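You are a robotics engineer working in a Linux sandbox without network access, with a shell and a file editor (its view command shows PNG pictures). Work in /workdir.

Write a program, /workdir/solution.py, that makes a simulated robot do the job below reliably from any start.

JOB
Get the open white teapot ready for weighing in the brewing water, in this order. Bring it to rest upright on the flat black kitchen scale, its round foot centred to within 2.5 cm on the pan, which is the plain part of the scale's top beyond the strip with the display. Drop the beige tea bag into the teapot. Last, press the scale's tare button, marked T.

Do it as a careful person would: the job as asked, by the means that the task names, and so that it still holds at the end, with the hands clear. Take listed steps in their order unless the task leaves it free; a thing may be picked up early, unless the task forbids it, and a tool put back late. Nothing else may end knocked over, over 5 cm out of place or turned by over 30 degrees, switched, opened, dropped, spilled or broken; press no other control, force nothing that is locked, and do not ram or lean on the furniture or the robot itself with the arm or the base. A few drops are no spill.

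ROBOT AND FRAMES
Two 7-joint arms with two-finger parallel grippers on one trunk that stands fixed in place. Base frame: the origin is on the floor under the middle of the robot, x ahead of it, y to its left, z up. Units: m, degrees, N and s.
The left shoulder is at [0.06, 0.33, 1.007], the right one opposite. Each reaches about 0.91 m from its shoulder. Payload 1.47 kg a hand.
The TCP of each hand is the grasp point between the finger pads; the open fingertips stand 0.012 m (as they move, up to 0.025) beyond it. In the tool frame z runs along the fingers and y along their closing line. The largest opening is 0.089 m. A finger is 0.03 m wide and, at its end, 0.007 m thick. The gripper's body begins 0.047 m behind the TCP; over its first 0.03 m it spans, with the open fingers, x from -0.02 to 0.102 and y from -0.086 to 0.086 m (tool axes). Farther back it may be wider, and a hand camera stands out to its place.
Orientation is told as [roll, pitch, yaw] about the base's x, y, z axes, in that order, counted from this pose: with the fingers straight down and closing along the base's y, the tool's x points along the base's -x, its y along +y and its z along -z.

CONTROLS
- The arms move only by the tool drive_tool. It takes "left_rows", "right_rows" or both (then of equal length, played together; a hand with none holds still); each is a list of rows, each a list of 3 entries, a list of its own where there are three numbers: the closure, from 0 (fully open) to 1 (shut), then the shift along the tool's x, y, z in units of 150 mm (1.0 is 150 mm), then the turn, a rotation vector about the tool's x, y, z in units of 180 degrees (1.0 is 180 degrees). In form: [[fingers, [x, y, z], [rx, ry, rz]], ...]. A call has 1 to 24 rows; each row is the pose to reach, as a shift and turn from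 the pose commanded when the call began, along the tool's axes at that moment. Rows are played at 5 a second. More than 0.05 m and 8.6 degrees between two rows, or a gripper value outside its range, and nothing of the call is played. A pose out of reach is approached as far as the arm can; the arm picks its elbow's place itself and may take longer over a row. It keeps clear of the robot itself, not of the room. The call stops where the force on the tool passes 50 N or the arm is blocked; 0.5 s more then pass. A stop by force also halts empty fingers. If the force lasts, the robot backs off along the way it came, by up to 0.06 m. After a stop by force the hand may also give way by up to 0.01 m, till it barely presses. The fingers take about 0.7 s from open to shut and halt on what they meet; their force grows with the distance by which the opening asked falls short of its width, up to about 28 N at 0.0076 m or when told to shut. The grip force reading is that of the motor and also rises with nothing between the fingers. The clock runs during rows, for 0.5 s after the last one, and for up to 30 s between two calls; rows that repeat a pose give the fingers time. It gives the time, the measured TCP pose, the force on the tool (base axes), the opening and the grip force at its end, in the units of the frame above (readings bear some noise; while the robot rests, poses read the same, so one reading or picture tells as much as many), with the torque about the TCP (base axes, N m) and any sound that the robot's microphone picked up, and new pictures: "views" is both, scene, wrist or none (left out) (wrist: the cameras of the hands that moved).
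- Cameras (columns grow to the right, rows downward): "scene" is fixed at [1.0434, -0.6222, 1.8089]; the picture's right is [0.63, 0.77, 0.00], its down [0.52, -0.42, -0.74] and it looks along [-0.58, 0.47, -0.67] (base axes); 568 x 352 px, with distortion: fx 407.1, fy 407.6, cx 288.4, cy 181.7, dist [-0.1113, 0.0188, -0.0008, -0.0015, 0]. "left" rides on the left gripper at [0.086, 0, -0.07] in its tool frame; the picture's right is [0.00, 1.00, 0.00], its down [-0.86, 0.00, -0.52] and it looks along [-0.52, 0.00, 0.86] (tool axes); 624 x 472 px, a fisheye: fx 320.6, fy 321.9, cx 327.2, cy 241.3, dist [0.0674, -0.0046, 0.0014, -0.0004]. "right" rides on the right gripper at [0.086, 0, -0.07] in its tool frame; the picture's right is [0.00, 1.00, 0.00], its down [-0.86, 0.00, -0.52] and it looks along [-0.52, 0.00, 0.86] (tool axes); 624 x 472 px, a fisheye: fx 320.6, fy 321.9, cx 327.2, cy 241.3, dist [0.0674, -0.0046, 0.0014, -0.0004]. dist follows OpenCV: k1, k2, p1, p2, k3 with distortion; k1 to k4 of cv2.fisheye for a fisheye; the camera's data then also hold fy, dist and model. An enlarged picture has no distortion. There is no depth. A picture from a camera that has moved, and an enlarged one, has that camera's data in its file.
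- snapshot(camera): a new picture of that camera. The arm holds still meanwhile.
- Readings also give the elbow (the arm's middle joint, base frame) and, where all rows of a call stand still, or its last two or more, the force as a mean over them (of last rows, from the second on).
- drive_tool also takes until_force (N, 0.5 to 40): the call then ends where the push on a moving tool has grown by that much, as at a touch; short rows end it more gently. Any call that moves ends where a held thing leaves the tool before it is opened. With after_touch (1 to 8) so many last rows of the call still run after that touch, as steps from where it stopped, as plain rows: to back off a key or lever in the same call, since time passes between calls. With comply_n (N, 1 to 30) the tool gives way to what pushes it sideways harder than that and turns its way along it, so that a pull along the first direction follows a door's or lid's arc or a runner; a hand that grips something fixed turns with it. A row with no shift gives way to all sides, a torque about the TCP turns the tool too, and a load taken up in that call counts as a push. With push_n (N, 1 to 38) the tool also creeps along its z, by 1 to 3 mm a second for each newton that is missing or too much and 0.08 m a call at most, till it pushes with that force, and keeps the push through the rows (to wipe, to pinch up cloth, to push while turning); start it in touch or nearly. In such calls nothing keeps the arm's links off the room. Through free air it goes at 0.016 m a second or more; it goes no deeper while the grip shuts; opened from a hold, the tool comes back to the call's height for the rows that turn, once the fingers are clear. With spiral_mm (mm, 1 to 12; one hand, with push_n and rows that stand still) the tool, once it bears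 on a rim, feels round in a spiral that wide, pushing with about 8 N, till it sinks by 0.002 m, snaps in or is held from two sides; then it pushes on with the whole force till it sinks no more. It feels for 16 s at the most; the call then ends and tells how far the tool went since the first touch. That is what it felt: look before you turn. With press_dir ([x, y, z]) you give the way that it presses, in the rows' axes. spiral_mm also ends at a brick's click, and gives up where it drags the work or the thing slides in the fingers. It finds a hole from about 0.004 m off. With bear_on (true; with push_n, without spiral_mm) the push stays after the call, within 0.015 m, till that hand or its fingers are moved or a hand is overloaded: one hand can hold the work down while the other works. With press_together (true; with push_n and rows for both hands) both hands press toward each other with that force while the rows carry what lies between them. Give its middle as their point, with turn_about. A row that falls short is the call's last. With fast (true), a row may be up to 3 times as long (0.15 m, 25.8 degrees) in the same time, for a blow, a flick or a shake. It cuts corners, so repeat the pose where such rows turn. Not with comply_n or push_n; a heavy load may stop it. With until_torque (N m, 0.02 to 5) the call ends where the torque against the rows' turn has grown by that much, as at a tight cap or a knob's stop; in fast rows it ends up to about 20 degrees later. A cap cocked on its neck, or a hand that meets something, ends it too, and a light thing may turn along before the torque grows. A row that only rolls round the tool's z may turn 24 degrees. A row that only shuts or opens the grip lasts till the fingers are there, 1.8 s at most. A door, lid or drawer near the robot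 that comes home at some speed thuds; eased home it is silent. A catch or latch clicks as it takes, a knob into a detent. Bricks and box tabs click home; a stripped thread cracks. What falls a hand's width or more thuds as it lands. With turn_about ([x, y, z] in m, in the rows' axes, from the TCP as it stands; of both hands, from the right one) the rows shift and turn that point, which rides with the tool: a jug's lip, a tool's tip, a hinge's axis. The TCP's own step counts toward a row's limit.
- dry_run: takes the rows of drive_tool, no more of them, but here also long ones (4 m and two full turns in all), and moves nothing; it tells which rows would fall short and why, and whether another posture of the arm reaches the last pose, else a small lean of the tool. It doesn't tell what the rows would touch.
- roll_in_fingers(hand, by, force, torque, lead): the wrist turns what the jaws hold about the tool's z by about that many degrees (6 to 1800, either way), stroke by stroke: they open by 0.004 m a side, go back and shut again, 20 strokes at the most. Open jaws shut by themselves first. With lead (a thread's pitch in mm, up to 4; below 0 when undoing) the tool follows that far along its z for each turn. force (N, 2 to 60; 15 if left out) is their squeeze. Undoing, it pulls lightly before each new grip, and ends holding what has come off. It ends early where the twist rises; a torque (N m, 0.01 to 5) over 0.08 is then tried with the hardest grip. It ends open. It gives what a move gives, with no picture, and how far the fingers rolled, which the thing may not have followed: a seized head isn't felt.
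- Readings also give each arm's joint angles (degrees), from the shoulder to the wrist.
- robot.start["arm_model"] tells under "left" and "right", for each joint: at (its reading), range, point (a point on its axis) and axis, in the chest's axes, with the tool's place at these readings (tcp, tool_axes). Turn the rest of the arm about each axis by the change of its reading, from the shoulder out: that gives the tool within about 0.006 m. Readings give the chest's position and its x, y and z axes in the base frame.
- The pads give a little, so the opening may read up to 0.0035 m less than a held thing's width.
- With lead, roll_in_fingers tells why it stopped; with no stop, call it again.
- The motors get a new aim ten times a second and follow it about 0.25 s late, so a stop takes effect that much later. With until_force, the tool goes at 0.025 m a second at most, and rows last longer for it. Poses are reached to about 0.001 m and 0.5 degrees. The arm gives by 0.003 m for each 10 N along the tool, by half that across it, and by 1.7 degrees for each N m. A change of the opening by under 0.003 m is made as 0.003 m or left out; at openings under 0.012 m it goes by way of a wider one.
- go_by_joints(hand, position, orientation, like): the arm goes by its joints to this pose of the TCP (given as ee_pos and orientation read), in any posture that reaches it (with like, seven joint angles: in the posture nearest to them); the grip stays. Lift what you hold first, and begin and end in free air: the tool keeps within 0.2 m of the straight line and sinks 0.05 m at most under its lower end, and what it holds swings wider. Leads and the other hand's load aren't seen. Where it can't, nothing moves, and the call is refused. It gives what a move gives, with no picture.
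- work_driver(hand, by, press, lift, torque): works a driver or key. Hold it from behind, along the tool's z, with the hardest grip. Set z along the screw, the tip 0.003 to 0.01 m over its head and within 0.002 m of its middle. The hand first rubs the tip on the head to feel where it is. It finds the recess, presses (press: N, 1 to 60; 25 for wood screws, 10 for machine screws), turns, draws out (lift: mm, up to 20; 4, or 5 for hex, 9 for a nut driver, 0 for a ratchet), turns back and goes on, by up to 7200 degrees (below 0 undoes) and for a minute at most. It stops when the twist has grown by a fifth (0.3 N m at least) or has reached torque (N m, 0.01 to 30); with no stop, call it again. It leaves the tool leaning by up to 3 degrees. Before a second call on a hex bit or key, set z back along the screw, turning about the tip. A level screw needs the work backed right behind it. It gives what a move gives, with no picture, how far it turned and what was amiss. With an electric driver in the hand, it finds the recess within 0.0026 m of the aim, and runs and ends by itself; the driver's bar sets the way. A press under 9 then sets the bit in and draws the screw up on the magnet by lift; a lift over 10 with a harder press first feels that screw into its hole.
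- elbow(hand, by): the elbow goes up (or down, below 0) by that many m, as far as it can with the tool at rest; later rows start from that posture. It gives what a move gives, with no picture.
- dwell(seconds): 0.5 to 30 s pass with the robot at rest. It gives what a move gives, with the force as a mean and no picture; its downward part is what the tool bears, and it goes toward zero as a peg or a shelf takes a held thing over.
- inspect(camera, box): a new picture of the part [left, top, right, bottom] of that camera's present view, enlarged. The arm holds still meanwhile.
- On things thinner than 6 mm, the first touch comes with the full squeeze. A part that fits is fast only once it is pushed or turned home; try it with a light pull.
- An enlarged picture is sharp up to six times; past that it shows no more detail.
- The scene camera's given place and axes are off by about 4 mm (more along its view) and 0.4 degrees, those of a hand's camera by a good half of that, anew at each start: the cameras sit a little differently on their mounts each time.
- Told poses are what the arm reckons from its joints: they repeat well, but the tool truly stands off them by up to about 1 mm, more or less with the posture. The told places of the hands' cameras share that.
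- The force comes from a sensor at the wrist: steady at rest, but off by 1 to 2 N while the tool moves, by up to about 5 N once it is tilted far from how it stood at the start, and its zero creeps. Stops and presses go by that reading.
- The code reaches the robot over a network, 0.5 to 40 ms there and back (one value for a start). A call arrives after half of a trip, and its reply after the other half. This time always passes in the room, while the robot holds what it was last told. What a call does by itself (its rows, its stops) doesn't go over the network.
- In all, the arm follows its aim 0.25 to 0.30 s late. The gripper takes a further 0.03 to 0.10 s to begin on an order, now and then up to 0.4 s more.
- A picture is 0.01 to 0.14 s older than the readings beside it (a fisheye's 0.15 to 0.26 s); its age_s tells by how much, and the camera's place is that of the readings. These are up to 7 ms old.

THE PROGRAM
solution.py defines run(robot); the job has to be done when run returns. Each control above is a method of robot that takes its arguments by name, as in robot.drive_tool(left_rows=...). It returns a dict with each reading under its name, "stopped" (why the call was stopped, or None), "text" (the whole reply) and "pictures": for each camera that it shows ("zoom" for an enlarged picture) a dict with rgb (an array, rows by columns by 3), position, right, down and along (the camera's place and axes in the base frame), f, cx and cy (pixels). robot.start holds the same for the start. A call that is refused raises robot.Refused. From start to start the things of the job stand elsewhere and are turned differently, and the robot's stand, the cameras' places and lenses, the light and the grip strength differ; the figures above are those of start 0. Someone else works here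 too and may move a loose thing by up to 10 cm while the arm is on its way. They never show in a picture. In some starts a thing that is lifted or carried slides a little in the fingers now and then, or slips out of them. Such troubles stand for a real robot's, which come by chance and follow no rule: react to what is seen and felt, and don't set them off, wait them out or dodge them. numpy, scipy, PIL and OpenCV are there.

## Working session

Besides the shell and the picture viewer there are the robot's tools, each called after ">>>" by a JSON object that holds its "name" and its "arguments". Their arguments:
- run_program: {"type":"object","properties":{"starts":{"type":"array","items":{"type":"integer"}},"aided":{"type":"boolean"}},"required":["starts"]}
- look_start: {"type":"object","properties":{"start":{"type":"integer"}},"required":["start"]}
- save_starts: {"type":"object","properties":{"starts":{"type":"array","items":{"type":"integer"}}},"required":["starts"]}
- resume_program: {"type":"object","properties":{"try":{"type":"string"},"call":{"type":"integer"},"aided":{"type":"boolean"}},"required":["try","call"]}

Start 0 reads:
t: 0.0
left_ee_pos: [0.2648, 0.1808, 1.306]
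left_orientation: [0.0, 0.0, 0.1]
left_contact_force: [0.0, 0.0, 0.0]
left_ft_torque: [0.0, 0.0, 0.0]
left_gripper_width: 0.0888
left_grasp_force: 0.1
left_joint angles: [51.4, -22.9, -8.3, 78.6, -3.9, 124.1, -138.4]
left_elbow: [0.024, 0.3859, 1.297]
right_ee_pos: [0.3801, -0.5703, 1.2198]
right_orientation: [0.0, 0.0, 0.0]
right_contact_force: [0.0, 0.0, 0.0]
right_ft_torque: [0.0, 0.0, 0.0]
right_gripper_width: 0.0888
right_grasp_force: 0.0
right_joint angles: [-40.2, -7.7, 2.9, 82.9, 0.4, 104.7, 142.7]
right_elbow: [0.071, -0.336, 1.304]
chest position: [0.0001, -0.0001, 1.007]
chest axes: [[1.0, 0.0004, 0.0], [-0.0004, 1.0, 0.0], [0.0, 0.0, 1.0]]
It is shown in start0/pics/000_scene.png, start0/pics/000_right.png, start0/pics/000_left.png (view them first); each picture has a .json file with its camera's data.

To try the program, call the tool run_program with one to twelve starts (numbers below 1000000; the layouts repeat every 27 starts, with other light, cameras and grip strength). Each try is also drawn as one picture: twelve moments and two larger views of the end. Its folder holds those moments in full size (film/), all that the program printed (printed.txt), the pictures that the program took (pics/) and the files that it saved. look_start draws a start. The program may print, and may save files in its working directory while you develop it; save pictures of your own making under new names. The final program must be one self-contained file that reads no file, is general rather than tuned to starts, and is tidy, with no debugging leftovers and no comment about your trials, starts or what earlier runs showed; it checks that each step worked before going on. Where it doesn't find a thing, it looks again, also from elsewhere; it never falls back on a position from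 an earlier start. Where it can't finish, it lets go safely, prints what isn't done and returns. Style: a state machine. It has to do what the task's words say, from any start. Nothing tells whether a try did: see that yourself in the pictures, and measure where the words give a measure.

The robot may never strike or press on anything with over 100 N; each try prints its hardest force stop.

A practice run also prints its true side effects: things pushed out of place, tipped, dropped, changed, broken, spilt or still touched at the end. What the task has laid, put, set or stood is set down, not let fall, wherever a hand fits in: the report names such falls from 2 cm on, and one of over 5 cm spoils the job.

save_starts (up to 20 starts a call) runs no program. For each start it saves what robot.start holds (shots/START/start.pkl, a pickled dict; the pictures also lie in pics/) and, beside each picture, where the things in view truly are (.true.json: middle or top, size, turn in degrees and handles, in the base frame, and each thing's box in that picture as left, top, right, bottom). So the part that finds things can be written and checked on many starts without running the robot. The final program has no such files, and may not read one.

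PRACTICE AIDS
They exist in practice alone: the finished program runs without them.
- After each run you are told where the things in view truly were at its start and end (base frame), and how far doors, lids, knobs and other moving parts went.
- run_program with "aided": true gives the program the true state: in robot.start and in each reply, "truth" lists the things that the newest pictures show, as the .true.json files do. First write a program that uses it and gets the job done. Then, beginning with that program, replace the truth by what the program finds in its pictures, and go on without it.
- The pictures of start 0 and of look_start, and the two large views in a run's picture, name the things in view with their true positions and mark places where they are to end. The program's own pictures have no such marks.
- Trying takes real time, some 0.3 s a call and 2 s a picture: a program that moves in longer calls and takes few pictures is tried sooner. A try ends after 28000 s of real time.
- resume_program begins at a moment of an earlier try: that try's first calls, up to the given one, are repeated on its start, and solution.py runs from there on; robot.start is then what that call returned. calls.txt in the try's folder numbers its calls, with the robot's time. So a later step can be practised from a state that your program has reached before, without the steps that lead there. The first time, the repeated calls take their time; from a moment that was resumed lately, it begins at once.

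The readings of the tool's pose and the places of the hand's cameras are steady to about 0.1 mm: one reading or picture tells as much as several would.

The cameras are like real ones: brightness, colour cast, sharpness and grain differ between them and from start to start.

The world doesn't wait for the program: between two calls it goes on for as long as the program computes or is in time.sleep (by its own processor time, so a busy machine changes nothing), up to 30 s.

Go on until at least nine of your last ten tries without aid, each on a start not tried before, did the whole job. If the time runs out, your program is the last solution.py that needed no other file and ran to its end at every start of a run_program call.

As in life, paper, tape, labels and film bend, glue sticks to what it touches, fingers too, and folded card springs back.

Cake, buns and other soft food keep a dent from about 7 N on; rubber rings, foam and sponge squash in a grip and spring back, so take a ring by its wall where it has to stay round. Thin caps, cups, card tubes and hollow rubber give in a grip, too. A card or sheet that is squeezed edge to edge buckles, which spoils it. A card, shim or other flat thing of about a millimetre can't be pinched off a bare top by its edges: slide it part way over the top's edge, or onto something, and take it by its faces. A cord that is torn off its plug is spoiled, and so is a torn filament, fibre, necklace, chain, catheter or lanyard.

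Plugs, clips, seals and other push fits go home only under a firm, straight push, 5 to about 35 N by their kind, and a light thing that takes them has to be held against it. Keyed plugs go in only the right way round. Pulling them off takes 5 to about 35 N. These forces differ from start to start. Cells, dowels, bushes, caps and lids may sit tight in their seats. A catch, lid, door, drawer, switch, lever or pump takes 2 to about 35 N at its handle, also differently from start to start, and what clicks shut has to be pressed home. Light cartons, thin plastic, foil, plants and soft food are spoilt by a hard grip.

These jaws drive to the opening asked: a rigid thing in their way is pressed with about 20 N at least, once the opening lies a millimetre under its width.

```bash
cd /workdir; ls -laR . | head -50; cat start0/pics/*.json; nproc; free -g; python3 -c "import cv2, scipy, numpy; print(cv2.__version__, scipy.__version__, numpy.__version__)"; pip list 2>/dev/null
```

```text
.:
total 16
drwxr-xr-x  4 agent agent 4096 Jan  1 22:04 .
drwxr-xr-x 22 root  root  4096 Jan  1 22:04 ..
drwxr-xr-x  2 agent agent 4096 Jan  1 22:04 pics
drwxr-xr-x  3 agent agent 4096 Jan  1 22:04 start0

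./pics:
total 8
drwxr-xr-x 2 agent agent 4096 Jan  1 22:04 .
drwxr-xr-x 4 agent agent 4096 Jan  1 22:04 ..

./start0:
total 12
drwxr-xr-x 3 agent agent 4096 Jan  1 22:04 .
drwxr-xr-x 4 agent agent 4096 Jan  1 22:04 ..
drwxr-xr-x 2 agent agent 4096 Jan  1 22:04 pics

./start0/pics:
total 1196
drwxr-xr-x 2 agent agent   4096 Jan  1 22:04 .
drwxr-xr-x 3 agent agent   4096 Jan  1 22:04 ..
-rw-r--r-- 1 agent agent    269 Jan  1  1970 000_left.json
-rw-r--r-- 1 agent agent 432575 Jan  1  1970 000_left.png
-rw-r--r-- 1 agent agent    273 Jan  1  1970 000_right.json
-rw-r--r-- 1 agent agent 451950 Jan  1  1970 000_right.png
-rw-r--r-- 1 agent agent    277 Jan  1  1970 000_scene.json
-rw-r--r-- 1 agent agent 314342 Jan  1  1970 000_scene.png
{"position": [0.1806, 0.1806, 1.3752], "right": [-0.002, 1.0, -0.0002], "down": [0.8559, 0.0018, 0.517], "along": [0.517, 0.0009, -0.856], "f": 320.6, "cx": 327.2, "cy": 241.3, "fy": 321.9, "dist": [0.0674, -0.0046, 0.0014, -0.0004], "model": "fisheye", "age_s": 0.241}{"position": [0.295, -0.5686, 1.2907], "right": [-0.0004, 1.0, -0.0012], "down": [0.8554, 0.001, 0.5179], "along": [0.5179, -0.0008, -0.8554], "f": 320.6, "cx": 327.2, "cy": 241.3, "fy": 321.9, "dist": [0.0674, -0.0046, 0.0014, -0.0004], "model": "fisheye", "age_s": 0.184}{"position": [1.0434, -0.6222, 1.8089], "right": [0.6341, 0.7733, 0.0], "down": [0.5167, -0.4237, -0.7439], "along": [-0.5752, 0.4717, -0.6683], "f": 407.1, "cx": 288.4, "cy": 181.7, "fy": 407.6, "dist": [-0.1113, 0.0188, -0.0008, -0.0015, 0], "model": "radial", "age_s": 0.07}2
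               total        used        free      shared  buff/cache   available
Mem:               3           0           3           0           0           3
Swap:              0           0           0
4.12.0 1.16.1 2.3.5
```

View /workdir/start0/pics/000_scene.png

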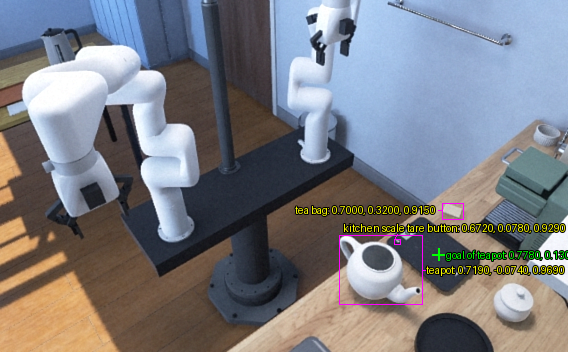

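View /workdir/start0/pics/000_right.png

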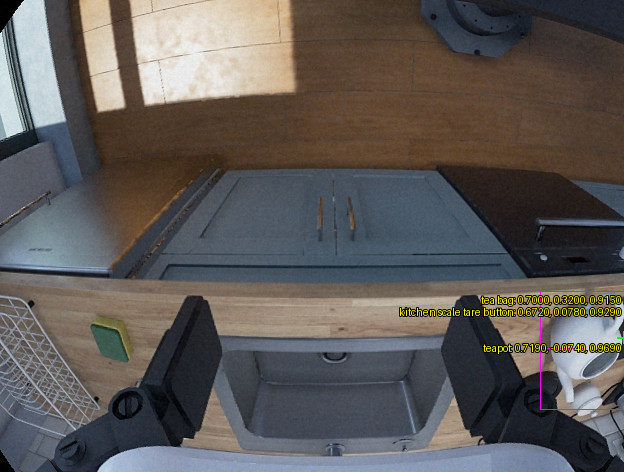

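View /workdir/start0/pics/000_left.png

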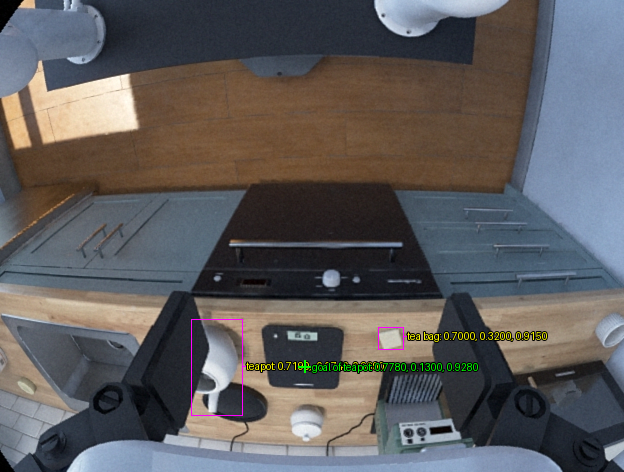

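>>> {"name": "save_starts", "arguments": {"starts": [0,1,2,3,4,5,6,7,8,9,10,11,12,13,14,15,16,17,18,19]}}

```text
shots/0: start.pkl, pics/000_scene.true.json, pics/000_right.true.json, pics/000_left.true.json
shots/1: start.pkl, pics/000_scene.true.json, pics/000_right.true.json, pics/000_left.true.json
shots/2: start.pkl, pics/000_scene.true.json, pics/000_right.true.json, pics/000_left.true.json
shots/3: start.pkl, pics/000_scene.true.json, pics/000_right.true.json, pics/000_left.true.json
shots/4: start.pkl, pics/000_scene.true.json, pics/000_right.true.json, pics/000_left.true.json
shots/5: start.pkl, pics/000_scene.true.json, pics/000_right.true.json, pics/000_left.true.json
shots/6: start.pkl, pics/000_scene.true.json, pics/000_right.true.json, pics/000_left.true.json
shots/7: start.pkl, pics/000_scene.true.json, pics/000_right.true.json, pics/000_left.true.json
shots/8: start.pkl, pics/000_scene.true.json, pics/000_right.true.json, pics/000_left.true.json
shots/9: start.pkl, pics/000_scene.true.json, pics/000_right.true.json, pics/000_left.true.json
shots/10: start.pkl, pics/000_scene.true.json, pics/000_right.true.json, pics/000_left.true.json
shots/11: start.pkl, pics/000_scene.true.json, pics/000_right.true.json, pics/000_left.true.json
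shots/12: start.pkl, pics/000_scene.true.json, pics/000_right.true.json, pics/000_left.true.json
shots/13: start.pkl, pics/000_scene.true.json, pics/000_right.true.json, pics/000_left.true.json
shots/14: start.pkl, pics/000_scene.true.json, pics/000_right.true.json, pics/000_left.true.json
shots/15: start.pkl, pics/000_scene.true.json, pics/000_right.true.json, pics/000_left.true.json
shots/16: start.pkl, pics/000_scene.true.json, pics/000_right.true.json, pics/000_left.true.json
shots/17: start.pkl, pics/000_scene.true.json, pics/000_right.true.json, pics/000_left.true.json
shots/18: start.pkl, pics/000_scene.true.json, pics/000_right.true.json, pics/000_left.true.json
shots/19: start.pkl, pics/000_scene.true.json, pics/000_right.true.json, pics/000_left.true.json
```

>>> {"name": "save_starts", "arguments": {"starts": [20,21,22,23,24,25,26,27,28,29,30,31,32,33,34,35,36,37,38,39]}}

```text
shots/20: start.pkl, pics/000_scene.true.json, pics/000_right.true.json, pics/000_left.true.json
shots/21: start.pkl, pics/000_scene.true.json, pics/000_right.true.json, pics/000_left.true.json
shots/22: start.pkl, pics/000_scene.true.json, pics/000_right.true.json, pics/000_left.true.json
shots/23: start.pkl, pics/000_scene.true.json, pics/000_right.true.json, pics/000_left.true.json
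shots/24: start.pkl, pics/000_scene.true.json, pics/000_right.true.json, pics/000_left.true.json
shots/25: start.pkl, pics/000_scene.true.json, pics/000_right.true.json, pics/000_left.true.json
shots/26: start.pkl, pics/000_scene.true.json, pics/000_right.true.json, pics/000_left.true.json
shots/27: start.pkl, pics/000_scene.true.json, pics/000_right.true.json, pics/000_left.true.json
shots/28: start.pkl, pics/000_scene.true.json, pics/000_right.true.json, pics/000_left.true.json
shots/29: start.pkl, pics/000_scene.true.json, pics/000_right.true.json, pics/000_left.true.json
shots/30: start.pkl, pics/000_scene.true.json, pics/000_right.true.json, pics/000_left.true.json
shots/31: start.pkl, pics/000_scene.true.json, pics/000_right.true.json, pics/000_left.true.json
shots/32: start.pkl, pics/000_scene.true.json, pics/000_right.true.json, pics/000_left.true.json
shots/33: start.pkl, pics/000_scene.true.json, pics/000_right.true.json, pics/000_left.true.json
shots/34: start.pkl, pics/000_scene.true.json, pics/000_right.true.json, pics/000_left.true.json
shots/35: start.pkl, pics/000_scene.true.json, pics/000_right.true.json, pics/000_left.true.json
shots/36: start.pkl, pics/000_scene.true.json, pics/000_right.true.json, pics/000_left.true.json
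shots/37: start.pkl, pics/000_scene.true.json, pics/000_right.true.json, pics/000_left.true.json
shots/38: start.pkl, pics/000_scene.true.json, pics/000_right.true.json, pics/000_left.true.json
shots/39: start.pkl, pics/000_scene.true.json, pics/000_right.true.json, pics/000_left.true.json
```

```bash
cd /workdir; ls -R shots/0; cat shots/0/pics/000_scene.true.json; echo; cat shots/0/pics/000_left.true.json; echo; python3 -c "
import pickle,numpy as np
s=pickle.load(open('shots/0/start.pkl','rb'))
for k,v in s.items():
    if k=='pictures':
        for c,p in v.items(): print(c,{a:(b if a!='rgb' else b.shape) for a,b in p.items()})
    else: print(k,repr(v))
"
```

```text
shots/0:
pics
start.pkl

shots/0/pics:
000_left.json
000_left.png
000_left.true.json
000_right.json
000_right.png
000_right.true.json
000_scene.json
000_scene.png
000_scene.true.json
{"time_s": 0.0, "things": [{"name": "teapot", "centre": [0.719, -0.074, 0.969], "size": [0.253, 0.14, 0.119], "yaw": -180.0, "tilt": 0, "foot_top_z": [0.91, 1.029], "handles": [[0.598, -0.074, 0.978]], "box": [339, 235, 422, 304]}, {"name": "kitchen scale pan", "top": [0.778, 0.13, 0.928], "size": [0.146, 0.14], "yaw": -92.0}, {"name": "tea bag", "centre": [0.7, 0.32, 0.915], "corners": [[0.669, 0.331, 0.917], [0.683, 0.292, 0.917], [0.731, 0.31, 0.917], [0.717, 0.348, 0.917]], "top_z": 0.919, "box": [442, 203, 463, 219]}, {"name": "kitchen scale tare button", "centre": [0.672, 0.078, 0.929], "handles": [[0.672, 0.078, 0.931]], "moves": "slides", "axis": [0.0, 0.0, -1.0], "now": -0.0, "shut_open": [0.0, 0.002], "box": [394, 239, 400, 244]}]}
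{"time_s": 0.0, "things": [{"name": "teapot", "centre": [0.719, -0.074, 0.969], "size": [0.253, 0.14, 0.119], "yaw": -180.0, "tilt": 0, "foot_top_z": [0.91, 1.029], "handles": [[0.598, -0.074, 0.978]], "box": [191, 319, 242, 415]}, {"name": "kitchen scale pan", "top": [0.778, 0.13, 0.928], "size": [0.146, 0.14], "yaw": -92.0}, {"name": "tea bag", "centre": [0.7, 0.32, 0.915], "corners": [[0.669, 0.331, 0.917], [0.683, 0.292, 0.917], [0.731, 0.31, 0.917], [0.717, 0.348, 0.917]], "top_z": 0.919, "box": [378, 327, 403, 349]}, {"name": "kitchen scale tare button", "centre": [0.672, 0.078, 0.929], "handles": [[0.672, 0.078, 0.931]], "moves": "slides", "axis": [0.0, 0.0, -1.0], "now": -0.0, "shut_open": [0.0, 0.002]}]}
stopped None
text 't: 0.0\nleft_ee_pos: [0.2648, 0.1808, 1.306]\nleft_orientation: [0.0, 0.0, 0.1]\nleft_contact_force: [0.0, 0.0, 0.0]\nleft_ft_torque: [0.0, 0.0, 0.0]\nleft_gripper_width: 0.0888\nleft_grasp_force: 0.1\nleft_joint angles: [51.4, -22.9, -8.3, 78.6, -3.9, 124.1, -138.4]\nleft_elbow: [0.024, 0.3859, 1.297]\nright_ee_pos: [0.3801, -0.5703, 1.2198]\nright_orientation: [0.0, 0.0, 0.0]\nright_contact_force: [0.0, 0.0, 0.0]\nright_ft_torque: [0.0, 0.0, 0.0]\nright_gripper_width: 0.0888\nright_grasp_force: 0.0\nright_joint angles: [-40.2, -7.7, 2.9, 82.9, 0.4, 104.7, 142.7]\nright_elbow: [0.071, -0.336, 1.304]\nchest position: [0.0001, -0.0001, 1.007]\nchest axes: [[1.0, 0.0004, 0.0], [-0.0004, 1.0, 0.0], [0.0, 0.0, 1.0]]'
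t 0.0
left_ee_pos [0.2648, 0.1808, 1.306]
left_orientation [0.0, 0.0, 0.1]
left_contact_force [0.0, 0.0, 0.0]
left_ft_torque [0.0, 0.0, 0.0]
left_gripper_width 0.0888
left_grasp_force 0.1
left_joint angles [51.4, -22.9, -8.3, 78.6, -3.9, 124.1, -138.4]
left_elbow [0.024, 0.3859, 1.297]
right_ee_pos [0.3801, -0.5703, 1.2198]
right_orientation [0.0, 0.0, 0.0]
right_contact_force [0.0, 0.0, 0.0]
right_ft_torque [0.0, 0.0, 0.0]
right_gripper_width 0.0888
right_grasp_force 0.0
right_joint angles [-40.2, -7.7, 2.9, 82.9, 0.4, 104.7, 142.7]
right_elbow [0.071, -0.336, 1.304]
chest position [0.0001, -0.0001, 1.007]
chest axes [[1.0, 0.0004, 0.0], [-0.0004, 1.0, 0.0], [0.0, 0.0, 1.0]]
scene {'position': array([ 1.0434, -0.6222,  1.8089]), 'right': array([0.6341, 0.7733, 0.    ]), 'down': array([ 0.5167, -0.4237, -0.7439]), 'along': array([-0.5752,  0.4717, -0.6683]), 'f': 407.1, 'cx': 288.4, 'cy': 181.7, 'fy': 407.6, 'dist': array([-0.1113,  0.0188, -0.0008, -0.0015,  0.    ]), 'model': 'radial', 'age_s': 0.07, 'rgb': (352, 568, 3)}
right {'position': array([ 0.295 , -0.5686,  1.2907]), 'right': array([-4.0e-04,  1.0e+00, -1.2e-03]), 'down': array([0.8554, 0.001 , 0.5179]), 'along': array([ 5.179e-01, -8.000e-04, -8.554e-01]), 'f': 320.6, 'cx': 327.2, 'cy': 241.3, 'fy': 321.9, 'dist': array([ 0.0674, -0.0046,  0.0014, -0.0004]), 'model': 'fisheye', 'age_s': 0.184, 'rgb': (472, 624, 3)}
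left {'position': array([0.1806, 0.1806, 1.3752]), 'right': array([-2.e-03,  1.e+00, -2.e-04]), 'down': array([0.8559, 0.0018, 0.517 ]), 'along': array([ 0.517 ,  0.0009, -0.856 ]), 'f': 320.6, 'cx': 327.2, 'cy': 241.3, 'fy': 321.9, 'dist': array([ 0.0674, -0.0046,  0.0014, -0.0004]), 'model': 'fisheye', 'age_s': 0.241, 'rgb': (472, 624, 3)}
arm_model {'left': {'at': [51.39, -22.91, -8.3, 78.59, -3.9, 124.08, -138.4], 'range': [[-175.0, 175.0], [-116.0, 118.0], [-175.0, 175.0], [-3.0, 181.0], [-175.0, 175.0], [-95.0, 178.0], [-175.0, 175.0]], 'point': [[0.06, 0.33, 0.0], [0.06, 0.33, 0.0], [-0.0112, 0.4191, 0.2699], [0.0246, 0.3865, 0.2901], [0.2081, 0.2309, 0.5459], [0.2081, 0.2309, 0.5459], [0.265, 0.1805, 0.4489]], 'axis': [[0.0, 0.0, -1.0], [0.7814, 0.624, 0.0], [0.2429, -0.3042, -0.9211], [0.6902, 0.7215, -0.0562], [-0.6201, 0.5496, -0.5598], [0.6632, 0.7485, 0.0002], [0.0003, -0.0006, 1.0]], 'slides': [False, False, False, False, False, False, False], 'tcp': [0.2649, 0.1806, 0.2991], 'tool_axes': [[-1.0, -0.001, 0.0003], [-0.001, 1.0, 0.0006], [-0.0003, 0.0006, -1.0]]}, 'right': {'at': [-40.23, -7.71, 2.85, 82.93, 0.4, 104.74, 142.74], 'range': [[-175.0, 175.0], [-116.0, 118.0], [-175.0, 175.0], [-3.0, 181.0], [-175.0, 175.0], [-95.0, 178.0], [-175.0, 175.0]], 'point': [[0.06, -0.33, 0.0], [0.06, -0.33, 0.0], [0.03, -0.3046, 0.2904], [0.0714, -0.3362, 0.2974], [0.3194, -0.5245, 0.4596], [0.3194, -0.5245, 0.4596], [0.3799, -0.5706, 0.3627]], 'axis': [[0.0, 0.0, 1.0], [0.6458, 0.7635, 0.0], [-0.1024, 0.0866, 0.991], [0.6074, 0.7944, -0.0067], [0.7692, -0.5859, 0.2549], [0.606, 0.7955, 0.0], [0.0004, -0.0003, -1.0]], 'slides': [False, False, False, False, False, False, False], 'tcp': [0.38, -0.5706, 0.2129], 'tool_axes': [[-1.0, 0.0006, -0.0004], [0.0006, 1.0, -0.0003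], [0.0004, -0.0003, -1.0]]}}
```

```bash
cd /workdir; cat > summ.py <<'E'
import json,pickle,sys,numpy as np
for s in range(40):
    T={}
    seen={}
    for c in ['scene','left','right']:
        for t in json.load(open(f'shots/{s}/pics/000_{c}.true.json'))['things']:
            T[t['name']]=t; seen.setdefault(t['name'],[]).append(c[0]+('b' if 'box' in t else ''))
    st=pickle.load(open(f'shots/{s}/start.pkl','rb'))
    tp=T.get('teapot');pan=T.get('kitchen scale pan');b=T.get('tea bag');bt=T.get('kitchen scale tare button')
    print(s,'pot',tp['centre'],tp['size'],tp['yaw'],tp['foot_top_z'],tp['handles'],'| pan',pan['top'],pan['size'],pan['yaw'],'| bag',b['centre'],b['top_z'],'| T',bt['centre'])
    print('     ',st['left_ee_pos'],st['left_orientation'],st['right_ee_pos'],st['right_orientation'],st['chest position'],st['pictures']['scene']['position'],list(seen.values()), set(T)-{'teapot','kitchen scale pan','tea bag','kitchen scale tare button'})
E
python3 summ.py
python3 -c "
from PIL import Image
for c in ['scene','left']:
  for k in range(3):
    ims=[Image.open(f'shots/{s}/pics/000_{c}.png') for s in range(k*9,k*9+9)]
    w,h=ims[0].size
    M=Image.new('RGB',(w*3,h*3))
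    for i,im in enumerate(ims): M.paste(im,((i%3)*w,(i//3)*h))
    M.save(f'pics/m_{c}{k}.png')
"
```

```text
0 pot [0.719, -0.074, 0.969] [0.253, 0.14, 0.119] -180.0 [0.91, 1.029] [[0.598, -0.074, 0.978]] | pan [0.778, 0.13, 0.928] [0.146, 0.14] -92.0 | bag [0.7, 0.32, 0.915] 0.919 | T [0.672, 0.078, 0.929]
      [0.2648, 0.1808, 1.306] [0.0, 0.0, 0.1] [0.3801, -0.5703, 1.2198] [0.0, 0.0, 0.0] [0.0001, -0.0001, 1.007] [ 1.0434 -0.6222  1.8089] [['sb', 'lb', 'rb'], ['s', 'l', 'r'], ['sb', 'lb', 'rb'], ['sb', 'l', 'rb']] set()
1 pot [0.622, -0.117, 0.969] [0.253, 0.14, 0.119] -180.0 [0.91, 1.029] [[0.501, -0.117, 0.978]] | pan [0.678, 0.129, 0.928] [0.146, 0.14] -92.0 | bag [0.6, 0.32, 0.915] 0.919 | T [0.572, 0.078, 0.929]
      [0.2657, 0.179, 1.3012] [0.0, 0.0, 0.0] [0.3048, -0.0986, 1.2493] [0.0, 0.0, 0.0] [-0.0, -0.0001, 1.007] [ 0.9606 -0.1079  1.7913] [['sb', 'lb', 'rb'], ['s', 'l', 'r'], ['sb', 'lb', 'rb'], ['sb', 'lb', 'rb']] set()
2 pot [0.667, -0.07, 0.969] [0.253, 0.14, 0.119] -180.0 [0.91, 1.029] [[0.546, -0.07, 0.978]] | pan [0.728, 0.179, 0.928] [0.146, 0.14] -92.0 | bag [0.65, 0.37, 0.915] 0.919 | T [0.622, 0.128, 0.929]
      [0.2638, 0.1813, 1.295] [0.1, 0.0, -0.1] [0.3792, -0.0965, 1.2195] [0.0, 0.0, 0.0] [-0.0, -0.0001, 1.007] [ 0.9311 -0.4025  1.6479] [['sb', 'lb', 'rb'], ['s', 'l', 'r'], ['sb', 'lb', 'rb'], ['sb', 'l', 'r']] set()
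3 pot [0.72, -0.161, 0.969] [0.253, 0.14, 0.119] -180.0 [0.91, 1.029] [[0.599, -0.161, 0.978]] | pan [0.778, 0.13, 0.928] [0.146, 0.14] -92.0 | bag [0.7, 0.32, 0.915] 0.919 | T [0.672, 0.078, 0.929]
      [0.2958, 0.1232, 1.2708] [0.0, 0.0, 0.1] [0.3684, -0.5856, 1.2197] [0.0, 0.0, 0.1] [0.0001, 0.0001, 1.0071] [0.2957 0.4478 1.8618] [['sb', 'lb', 'rb'], ['s', 'l', 'r'], ['sb', 'lb', 'rb'], ['sb', 'l', 'rb']] set()
4 pot [0.668, -0.191, 0.969] [0.253, 0.14, 0.119] -180.0 [0.91, 1.029] [[0.547, -0.191, 0.978]] | pan [0.728, 0.129, 0.928] [0.146, 0.14] -92.0 | bag [0.65, 0.32, 0.915] 0.919 | T [0.622, 0.078, 0.929]
      [0.3461, 0.1835, 1.2196] [0.0, 0.0, 0.0] [0.2838, -0.5205, 1.2691] [-0.1, 0.0, 0.2] [0.0, 0.0001, 1.0071] [ 0.8027 -0.7878  1.7539] [['sb', 'lb', 'rb'], ['s', 'l', 'r'], ['sb', 'lb', 'rb'], ['sb', 'lb', 'rb'], ['s', 'lb', 'rb']] {'large cup button'}
5 pot [0.674, -0.016, 0.969] [0.253, 0.14, 0.119] -180.0 [0.91, 1.029] [[0.553, -0.016, 0.978]] | pan [0.728, 0.18, 0.928] [0.146, 0.14] -92.0 | bag [0.65, 0.37, 0.915] 0.919 | T [0.622, 0.128, 0.929]
      [0.266, 0.1787, 1.3266] [0.0, 0.0, 0.0] [0.3842, -0.0749, 1.2195] [0.0, 0.0, 0.0] [0.0001, -0.0001, 1.007] [ 0.9657 -0.2273  1.7222] [['sb', 'lb', 'rb'], ['s', 'l', 'r'], ['sb', 'lb', 'rb'], ['sb', 'l', 'rb']] set()
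6 pot [0.62, -0.045, 0.969] [0.253, 0.14, 0.119] -180.0 [0.91, 1.029] [[0.499, -0.045, 0.978]] | pan [0.678, 0.179, 0.928] [0.146, 0.14] -92.0 | bag [0.6, 0.37, 0.915] 0.919 | T [0.572, 0.128, 0.929]
      [0.33, 0.2104, 1.2823] [0.0, 0.0, 0.0] [0.3143, -0.0617, 1.2515] [0.0, 0.0, 0.0] [0.0002, 0.0, 1.0071] [0.6883 0.7958 1.5276] [['sb', 'lb', 'rb'], ['s', 'l', 'r'], ['sb', 'lb', 'rb'], ['sb', 'lb', 'rb'], ['s', 'lb', 'rb']] {'large cup button'}
7 pot [0.669, -0.175, 0.969] [0.253, 0.14, 0.119] -180.0 [0.91, 1.029] [[0.548, -0.175, 0.978]] | pan [0.728, 0.179, 0.928] [0.146, 0.14] -92.0 | bag [0.65, 0.37, 0.915] 0.919 | T [0.622, 0.128, 0.929]
      [0.295, 0.1249, 1.3059] [0.0, 0.0, 0.0] [0.3676, -0.1336, 1.2484] [0.0, -0.1, 0.1] [-0.0, 0.0001, 1.0071] [0.5644 0.8078 1.5617] [['sb', 'lb', 'rb'], ['s', 'l', 'r'], ['sb', 'lb', 'rb'], ['sb', 'l', 'rb']] set()
8 pot [0.673, -0.05, 0.969] [0.253, 0.14, 0.119] -180.0 [0.91, 1.029] [[0.552, -0.05, 0.978]] | pan [0.728, 0.129, 0.928] [0.146, 0.14] -92.0 | bag [0.65, 0.32, 0.915] 0.919 | T [0.622, 0.078, 0.929]
      [0.3277, 0.2154, 1.2198] [0.0, 0.0, 0.0] [0.3767, -0.1082, 1.2202] [0.1, -0.1, -0.2] [-0.0001, -0.0, 1.007] [ 0.9301 -0.4191  1.6044] [['sb', 'lb', 'rb'], ['s', 'l', 'r'], ['sb', 'lb', 'rb'], ['sb', 'lb', 'rb'], ['s', 'lb', 'rb']] {'large cup button'}
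9 pot [0.625, -0.055, 0.969] [0.253, 0.14, 0.119] -180.0 [0.91, 1.029] [[0.504, -0.055, 0.978]] | pan [0.678, 0.129, 0.928] [0.146, 0.14] -92.0 | bag [0.6, 0.32, 0.915] 0.919 | T [0.572, 0.078, 0.929]
      [0.2768, 0.1608, 1.3093] [0.0, -0.1, 0.1] [0.375, -0.1128, 1.2195] [0.0, 0.0, 0.0] [-0.0001, 0.0001, 1.0069] [0.2919 0.6995 1.6005] [['sb', 'lb', 'rb'], ['s', 'l', 'r'], ['sb', 'lb', 'rb'], ['sb', 'lb', 'rb']] set()
10 pot [0.671, -0.044, 0.969] [0.253, 0.14, 0.119] -180.0 [0.91, 1.029] [[0.55, -0.044, 0.978]] | pan [0.728, 0.18, 0.928] [0.146, 0.14] -92.0 | bag [0.65, 0.37, 0.915] 0.919 | T [0.622, 0.128, 0.929]
      [0.3327, 0.2061, 1.2528] [0.0, 0.0, 0.0] [0.3961, -0.5478, 1.2196] [0.0, 0.0, 0.0] [-0.0002, -0.0001, 1.007] [0.594 0.751 1.613] [['sb', 'lb', 'rb'], ['s', 'l', 'r'], ['sb', 'lb', 'rb'], ['sb', 'lb', 'rb']] set()
11 pot [0.668, -0.023, 0.969] [0.253, 0.14, 0.119] -180.0 [0.91, 1.029] [[0.547, -0.023, 0.978]] | pan [0.728, 0.179, 0.928] [0.146, 0.14] -92.0 | bag [0.65, 0.37, 0.915] 0.919 | T [0.622, 0.128, 0.929]
      [0.2704, 0.1714, 1.2938] [0.0, 0.0, 0.0] [0.4583, -0.0638, 1.2197] [0.0, 0.0, 0.0] [-0.0002, 0.0001, 1.0069] [0.3709 0.6144 1.7745] [['sb', 'lb', 'rb'], ['s', 'l', 'r'], ['sb', 'lb', 'rb'], ['sb', 'l', 'rb']] set()
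12 pot [0.668, -0.119, 0.969] [0.253, 0.14, 0.119] -180.0 [0.91, 1.029] [[0.547, -0.119, 0.978]] | pan [0.728, 0.18, 0.928] [0.146, 0.14] -92.0 | bag [0.65, 0.37, 0.915] 0.919 | T [0.622, 0.128, 0.929]
      [0.3478, 0.1793, 1.2195] [0.0, 0.0, 0.1] [0.3856, -0.5623, 1.2192] [0.0, 0.1, -0.1] [0.0001, -0.0, 1.0068] [0.4661 0.6408 1.76  ] [['sb', 'lb', 'rb'], ['s', 'l', 'r'], ['sb', 'lb', 'rb'], ['sb', 'lb', 'rb']] set()
13 pot [0.667, -0.118, 0.969] [0.253, 0.14, 0.119] -180.0 [0.91, 1.029] [[0.546, -0.118, 0.978]] | pan [0.728, 0.129, 0.928] [0.146, 0.14] -92.0 | bag [0.65, 0.32, 0.915] 0.919 | T [0.622, 0.078, 0.929]
      [0.3478, 0.1797, 1.2638] [0.0, 0.2, 0.1] [0.3684, -0.1325, 1.2198] [0.0, 0.0, 0.0] [0.0001, -0.0001, 1.007] [ 0.8067 -0.4514  1.703 ] [['sb', 'lb', 'rb'], ['s', 'l', 'r'], ['sb', 'lb', 'rb'], ['sb', 'lb', 'r']] set()Traceback (most recent call last):
  File "/workdir/summ.py", line 10, in <module>
    print(s,'pot',tp['centre'],tp['size'],tp['yaw'],tp['foot_top_z'],tp['handles'],'| pan',pan['top'],pan['size'],pan['yaw'],'| bag',b['centre'],b['top_z'],'| T',bt['centre'])
                  ~~^^^^^^^^^^
KeyError: 'centre'
```

View /workdir/pics/m_scene0.png

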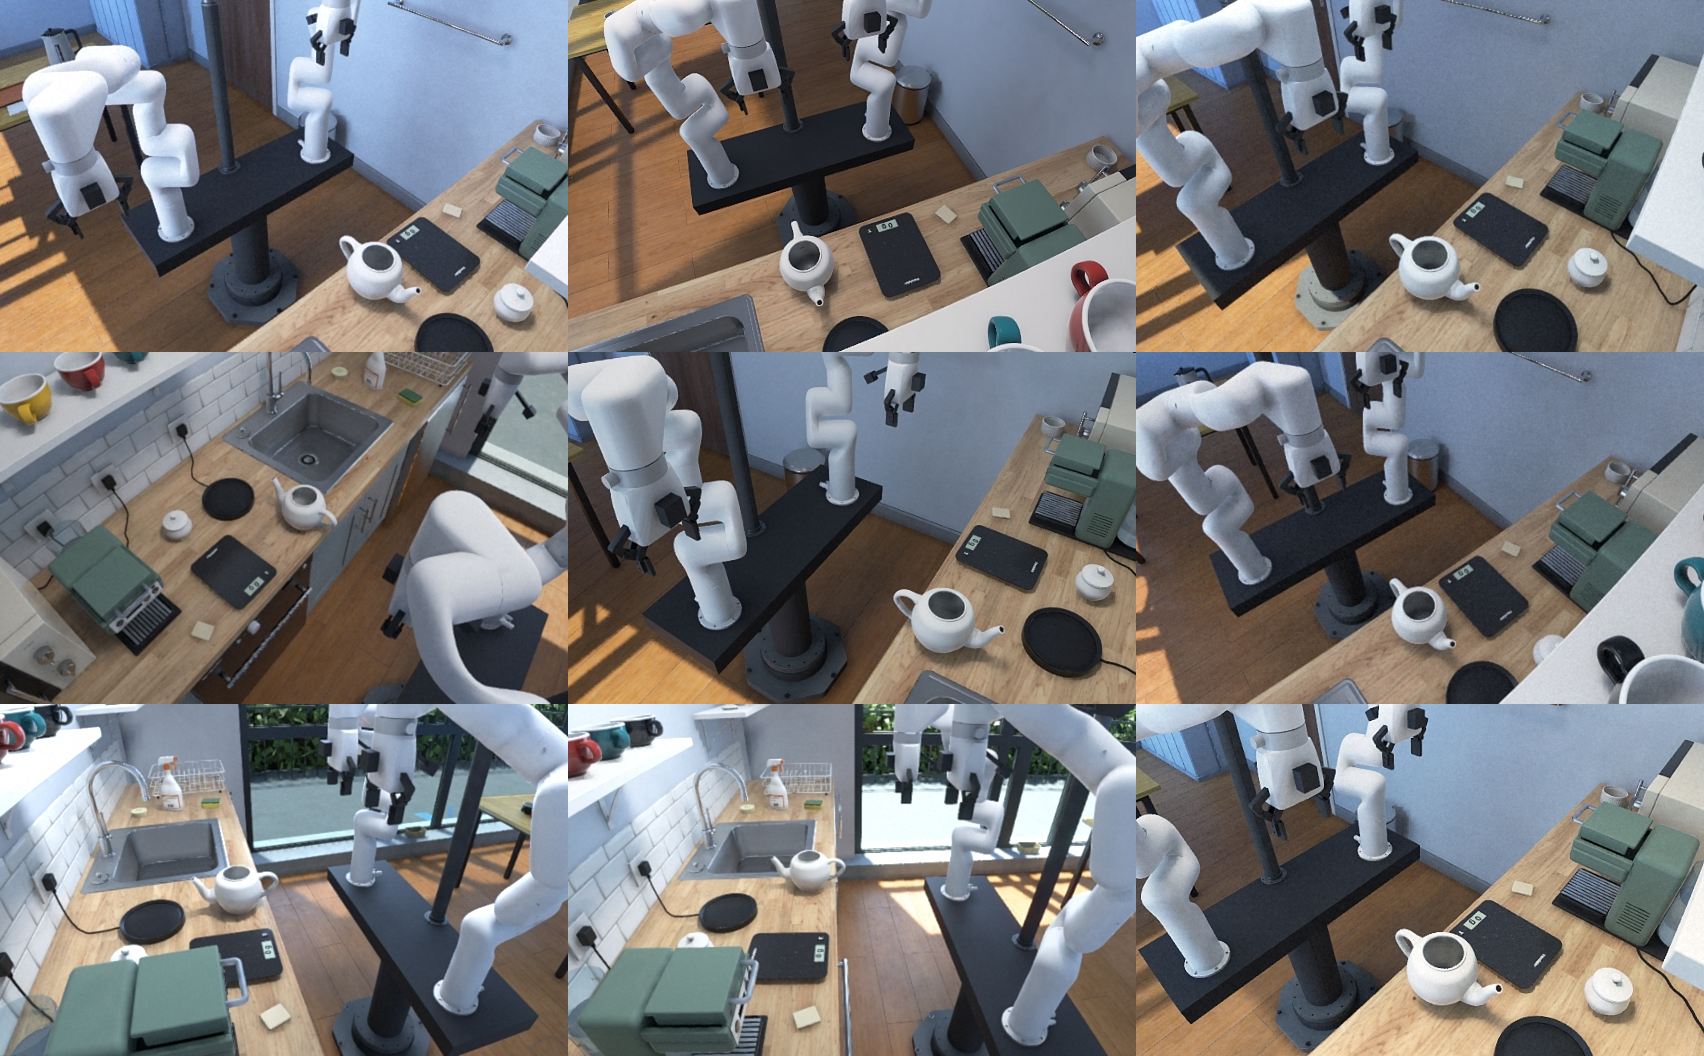

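```bash
cd /workdir; cat > summ.py <<'E'
import json,pickle,sys,numpy as np
for s in range(int(sys.argv[1]),int(sys.argv[2])):
    T={}
    for c in ['scene','left','right']:
        for t in json.load(open(f'shots/{s}/pics/000_{c}.true.json'))['things']:
            if t['name'] not in T or len(t)>len(T[t['name']]): T[t['name']]=t
    st=pickle.load(open(f'shots/{s}/start.pkl','rb'))
    tp=T.get('teapot');pan=T.get('kitchen scale pan');b=T.get('tea bag');bt=T.get('kitchen scale tare button')
    c=np.array(b['corners']); d=c[2]-c[1]
    print(s,'pot',tp.get('centre'),tp.get('yaw'),'| pan',pan['top'],pan['yaw'],'| bag',b['centre'],round(np.degrees(np.arctan2(d[1],d[0]))),'| T',bt['centre'],np.round(st['left_ee_pos'],2),np.round(st['right_ee_pos'],2),tp if 'centre' not in tp else '')
E
python3 summ.py 13 40; cat shots/4/pics/000_left.true.json
```

```text
13 pot [0.667, -0.118, 0.969] -180.0 | pan [0.728, 0.129, 0.928] -92.0 | bag [0.65, 0.32, 0.915] 20 | T [0.622, 0.078, 0.929] [0.35 0.18 1.26] [ 0.37 -0.13  1.22] 
14 pot [0.669, -0.049, 0.969] -180.0 | pan [0.728, 0.18, 0.928] -92.0 | bag [0.65, 0.37, 0.915] 21 | T [0.622, 0.128, 0.929] [0.28 0.15 1.26] [ 0.38 -0.08  1.22] 
{"time_s": 0.0, "things": [{"name": "teapot", "centre": [0.668, -0.191, 0.969], "size": [0.253, 0.14, 0.119], "yaw": -180.0, "tilt": 0, "foot_top_z": [0.91, 1.029], "handles": [[0.547, -0.191, 0.978]], "box": [67, 288, 158, 393]}, {"name": "kitchen scale pan", "top": [0.728, 0.129, 0.928], "size": [0.146, 0.14], "yaw": -92.0}, {"name": "tea bag", "centre": [0.65, 0.32, 0.915], "corners": [[0.619, 0.331, 0.917], [0.633, 0.292, 0.917], [0.681, 0.309, 0.917], [0.667, 0.348, 0.917]], "top_z": 0.919, "box": [392, 309, 425, 338]}, {"name": "kitchen scale tare button", "centre": [0.622, 0.078, 0.929], "handles":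 [[0.622, 0.078, 0.931]], "moves": "slides", "axis": [0.0, 0.0, -1.0], "now": -0.0, "shut_open": [0.0, 0.002], "box": [255, 315, 266, 324]}, {"name": "large cup button", "centre": [0.738, 0.344, 1.09], "handles": [[0.737, 0.344, 1.09]], "moves": "slides", "axis": [1.0, 0.0, 0.0], "now": -0.0, "shut_open": [0.0, 0.002], "box": [427, 438, 442, 453]}]}Traceback (most recent call last):
  File "/workdir/summ.py", line 10, in <module>
    print(s,'pot',tp.get('centre'),tp.get('yaw'),'| pan',pan['top'],pan['yaw'],'| bag',b['centre'],round(np.degrees(np.arctan2(d[1],d[0]))),'| T',bt['centre'],np.round(st['left_ee_pos'],2),np.round(st['right_ee_pos'],2),tp if 'centre' not in tp else '')
                                                                                                                                                  ~~^^^^^^^^^^
TypeError: 'NoneType' object is not subscriptable
```

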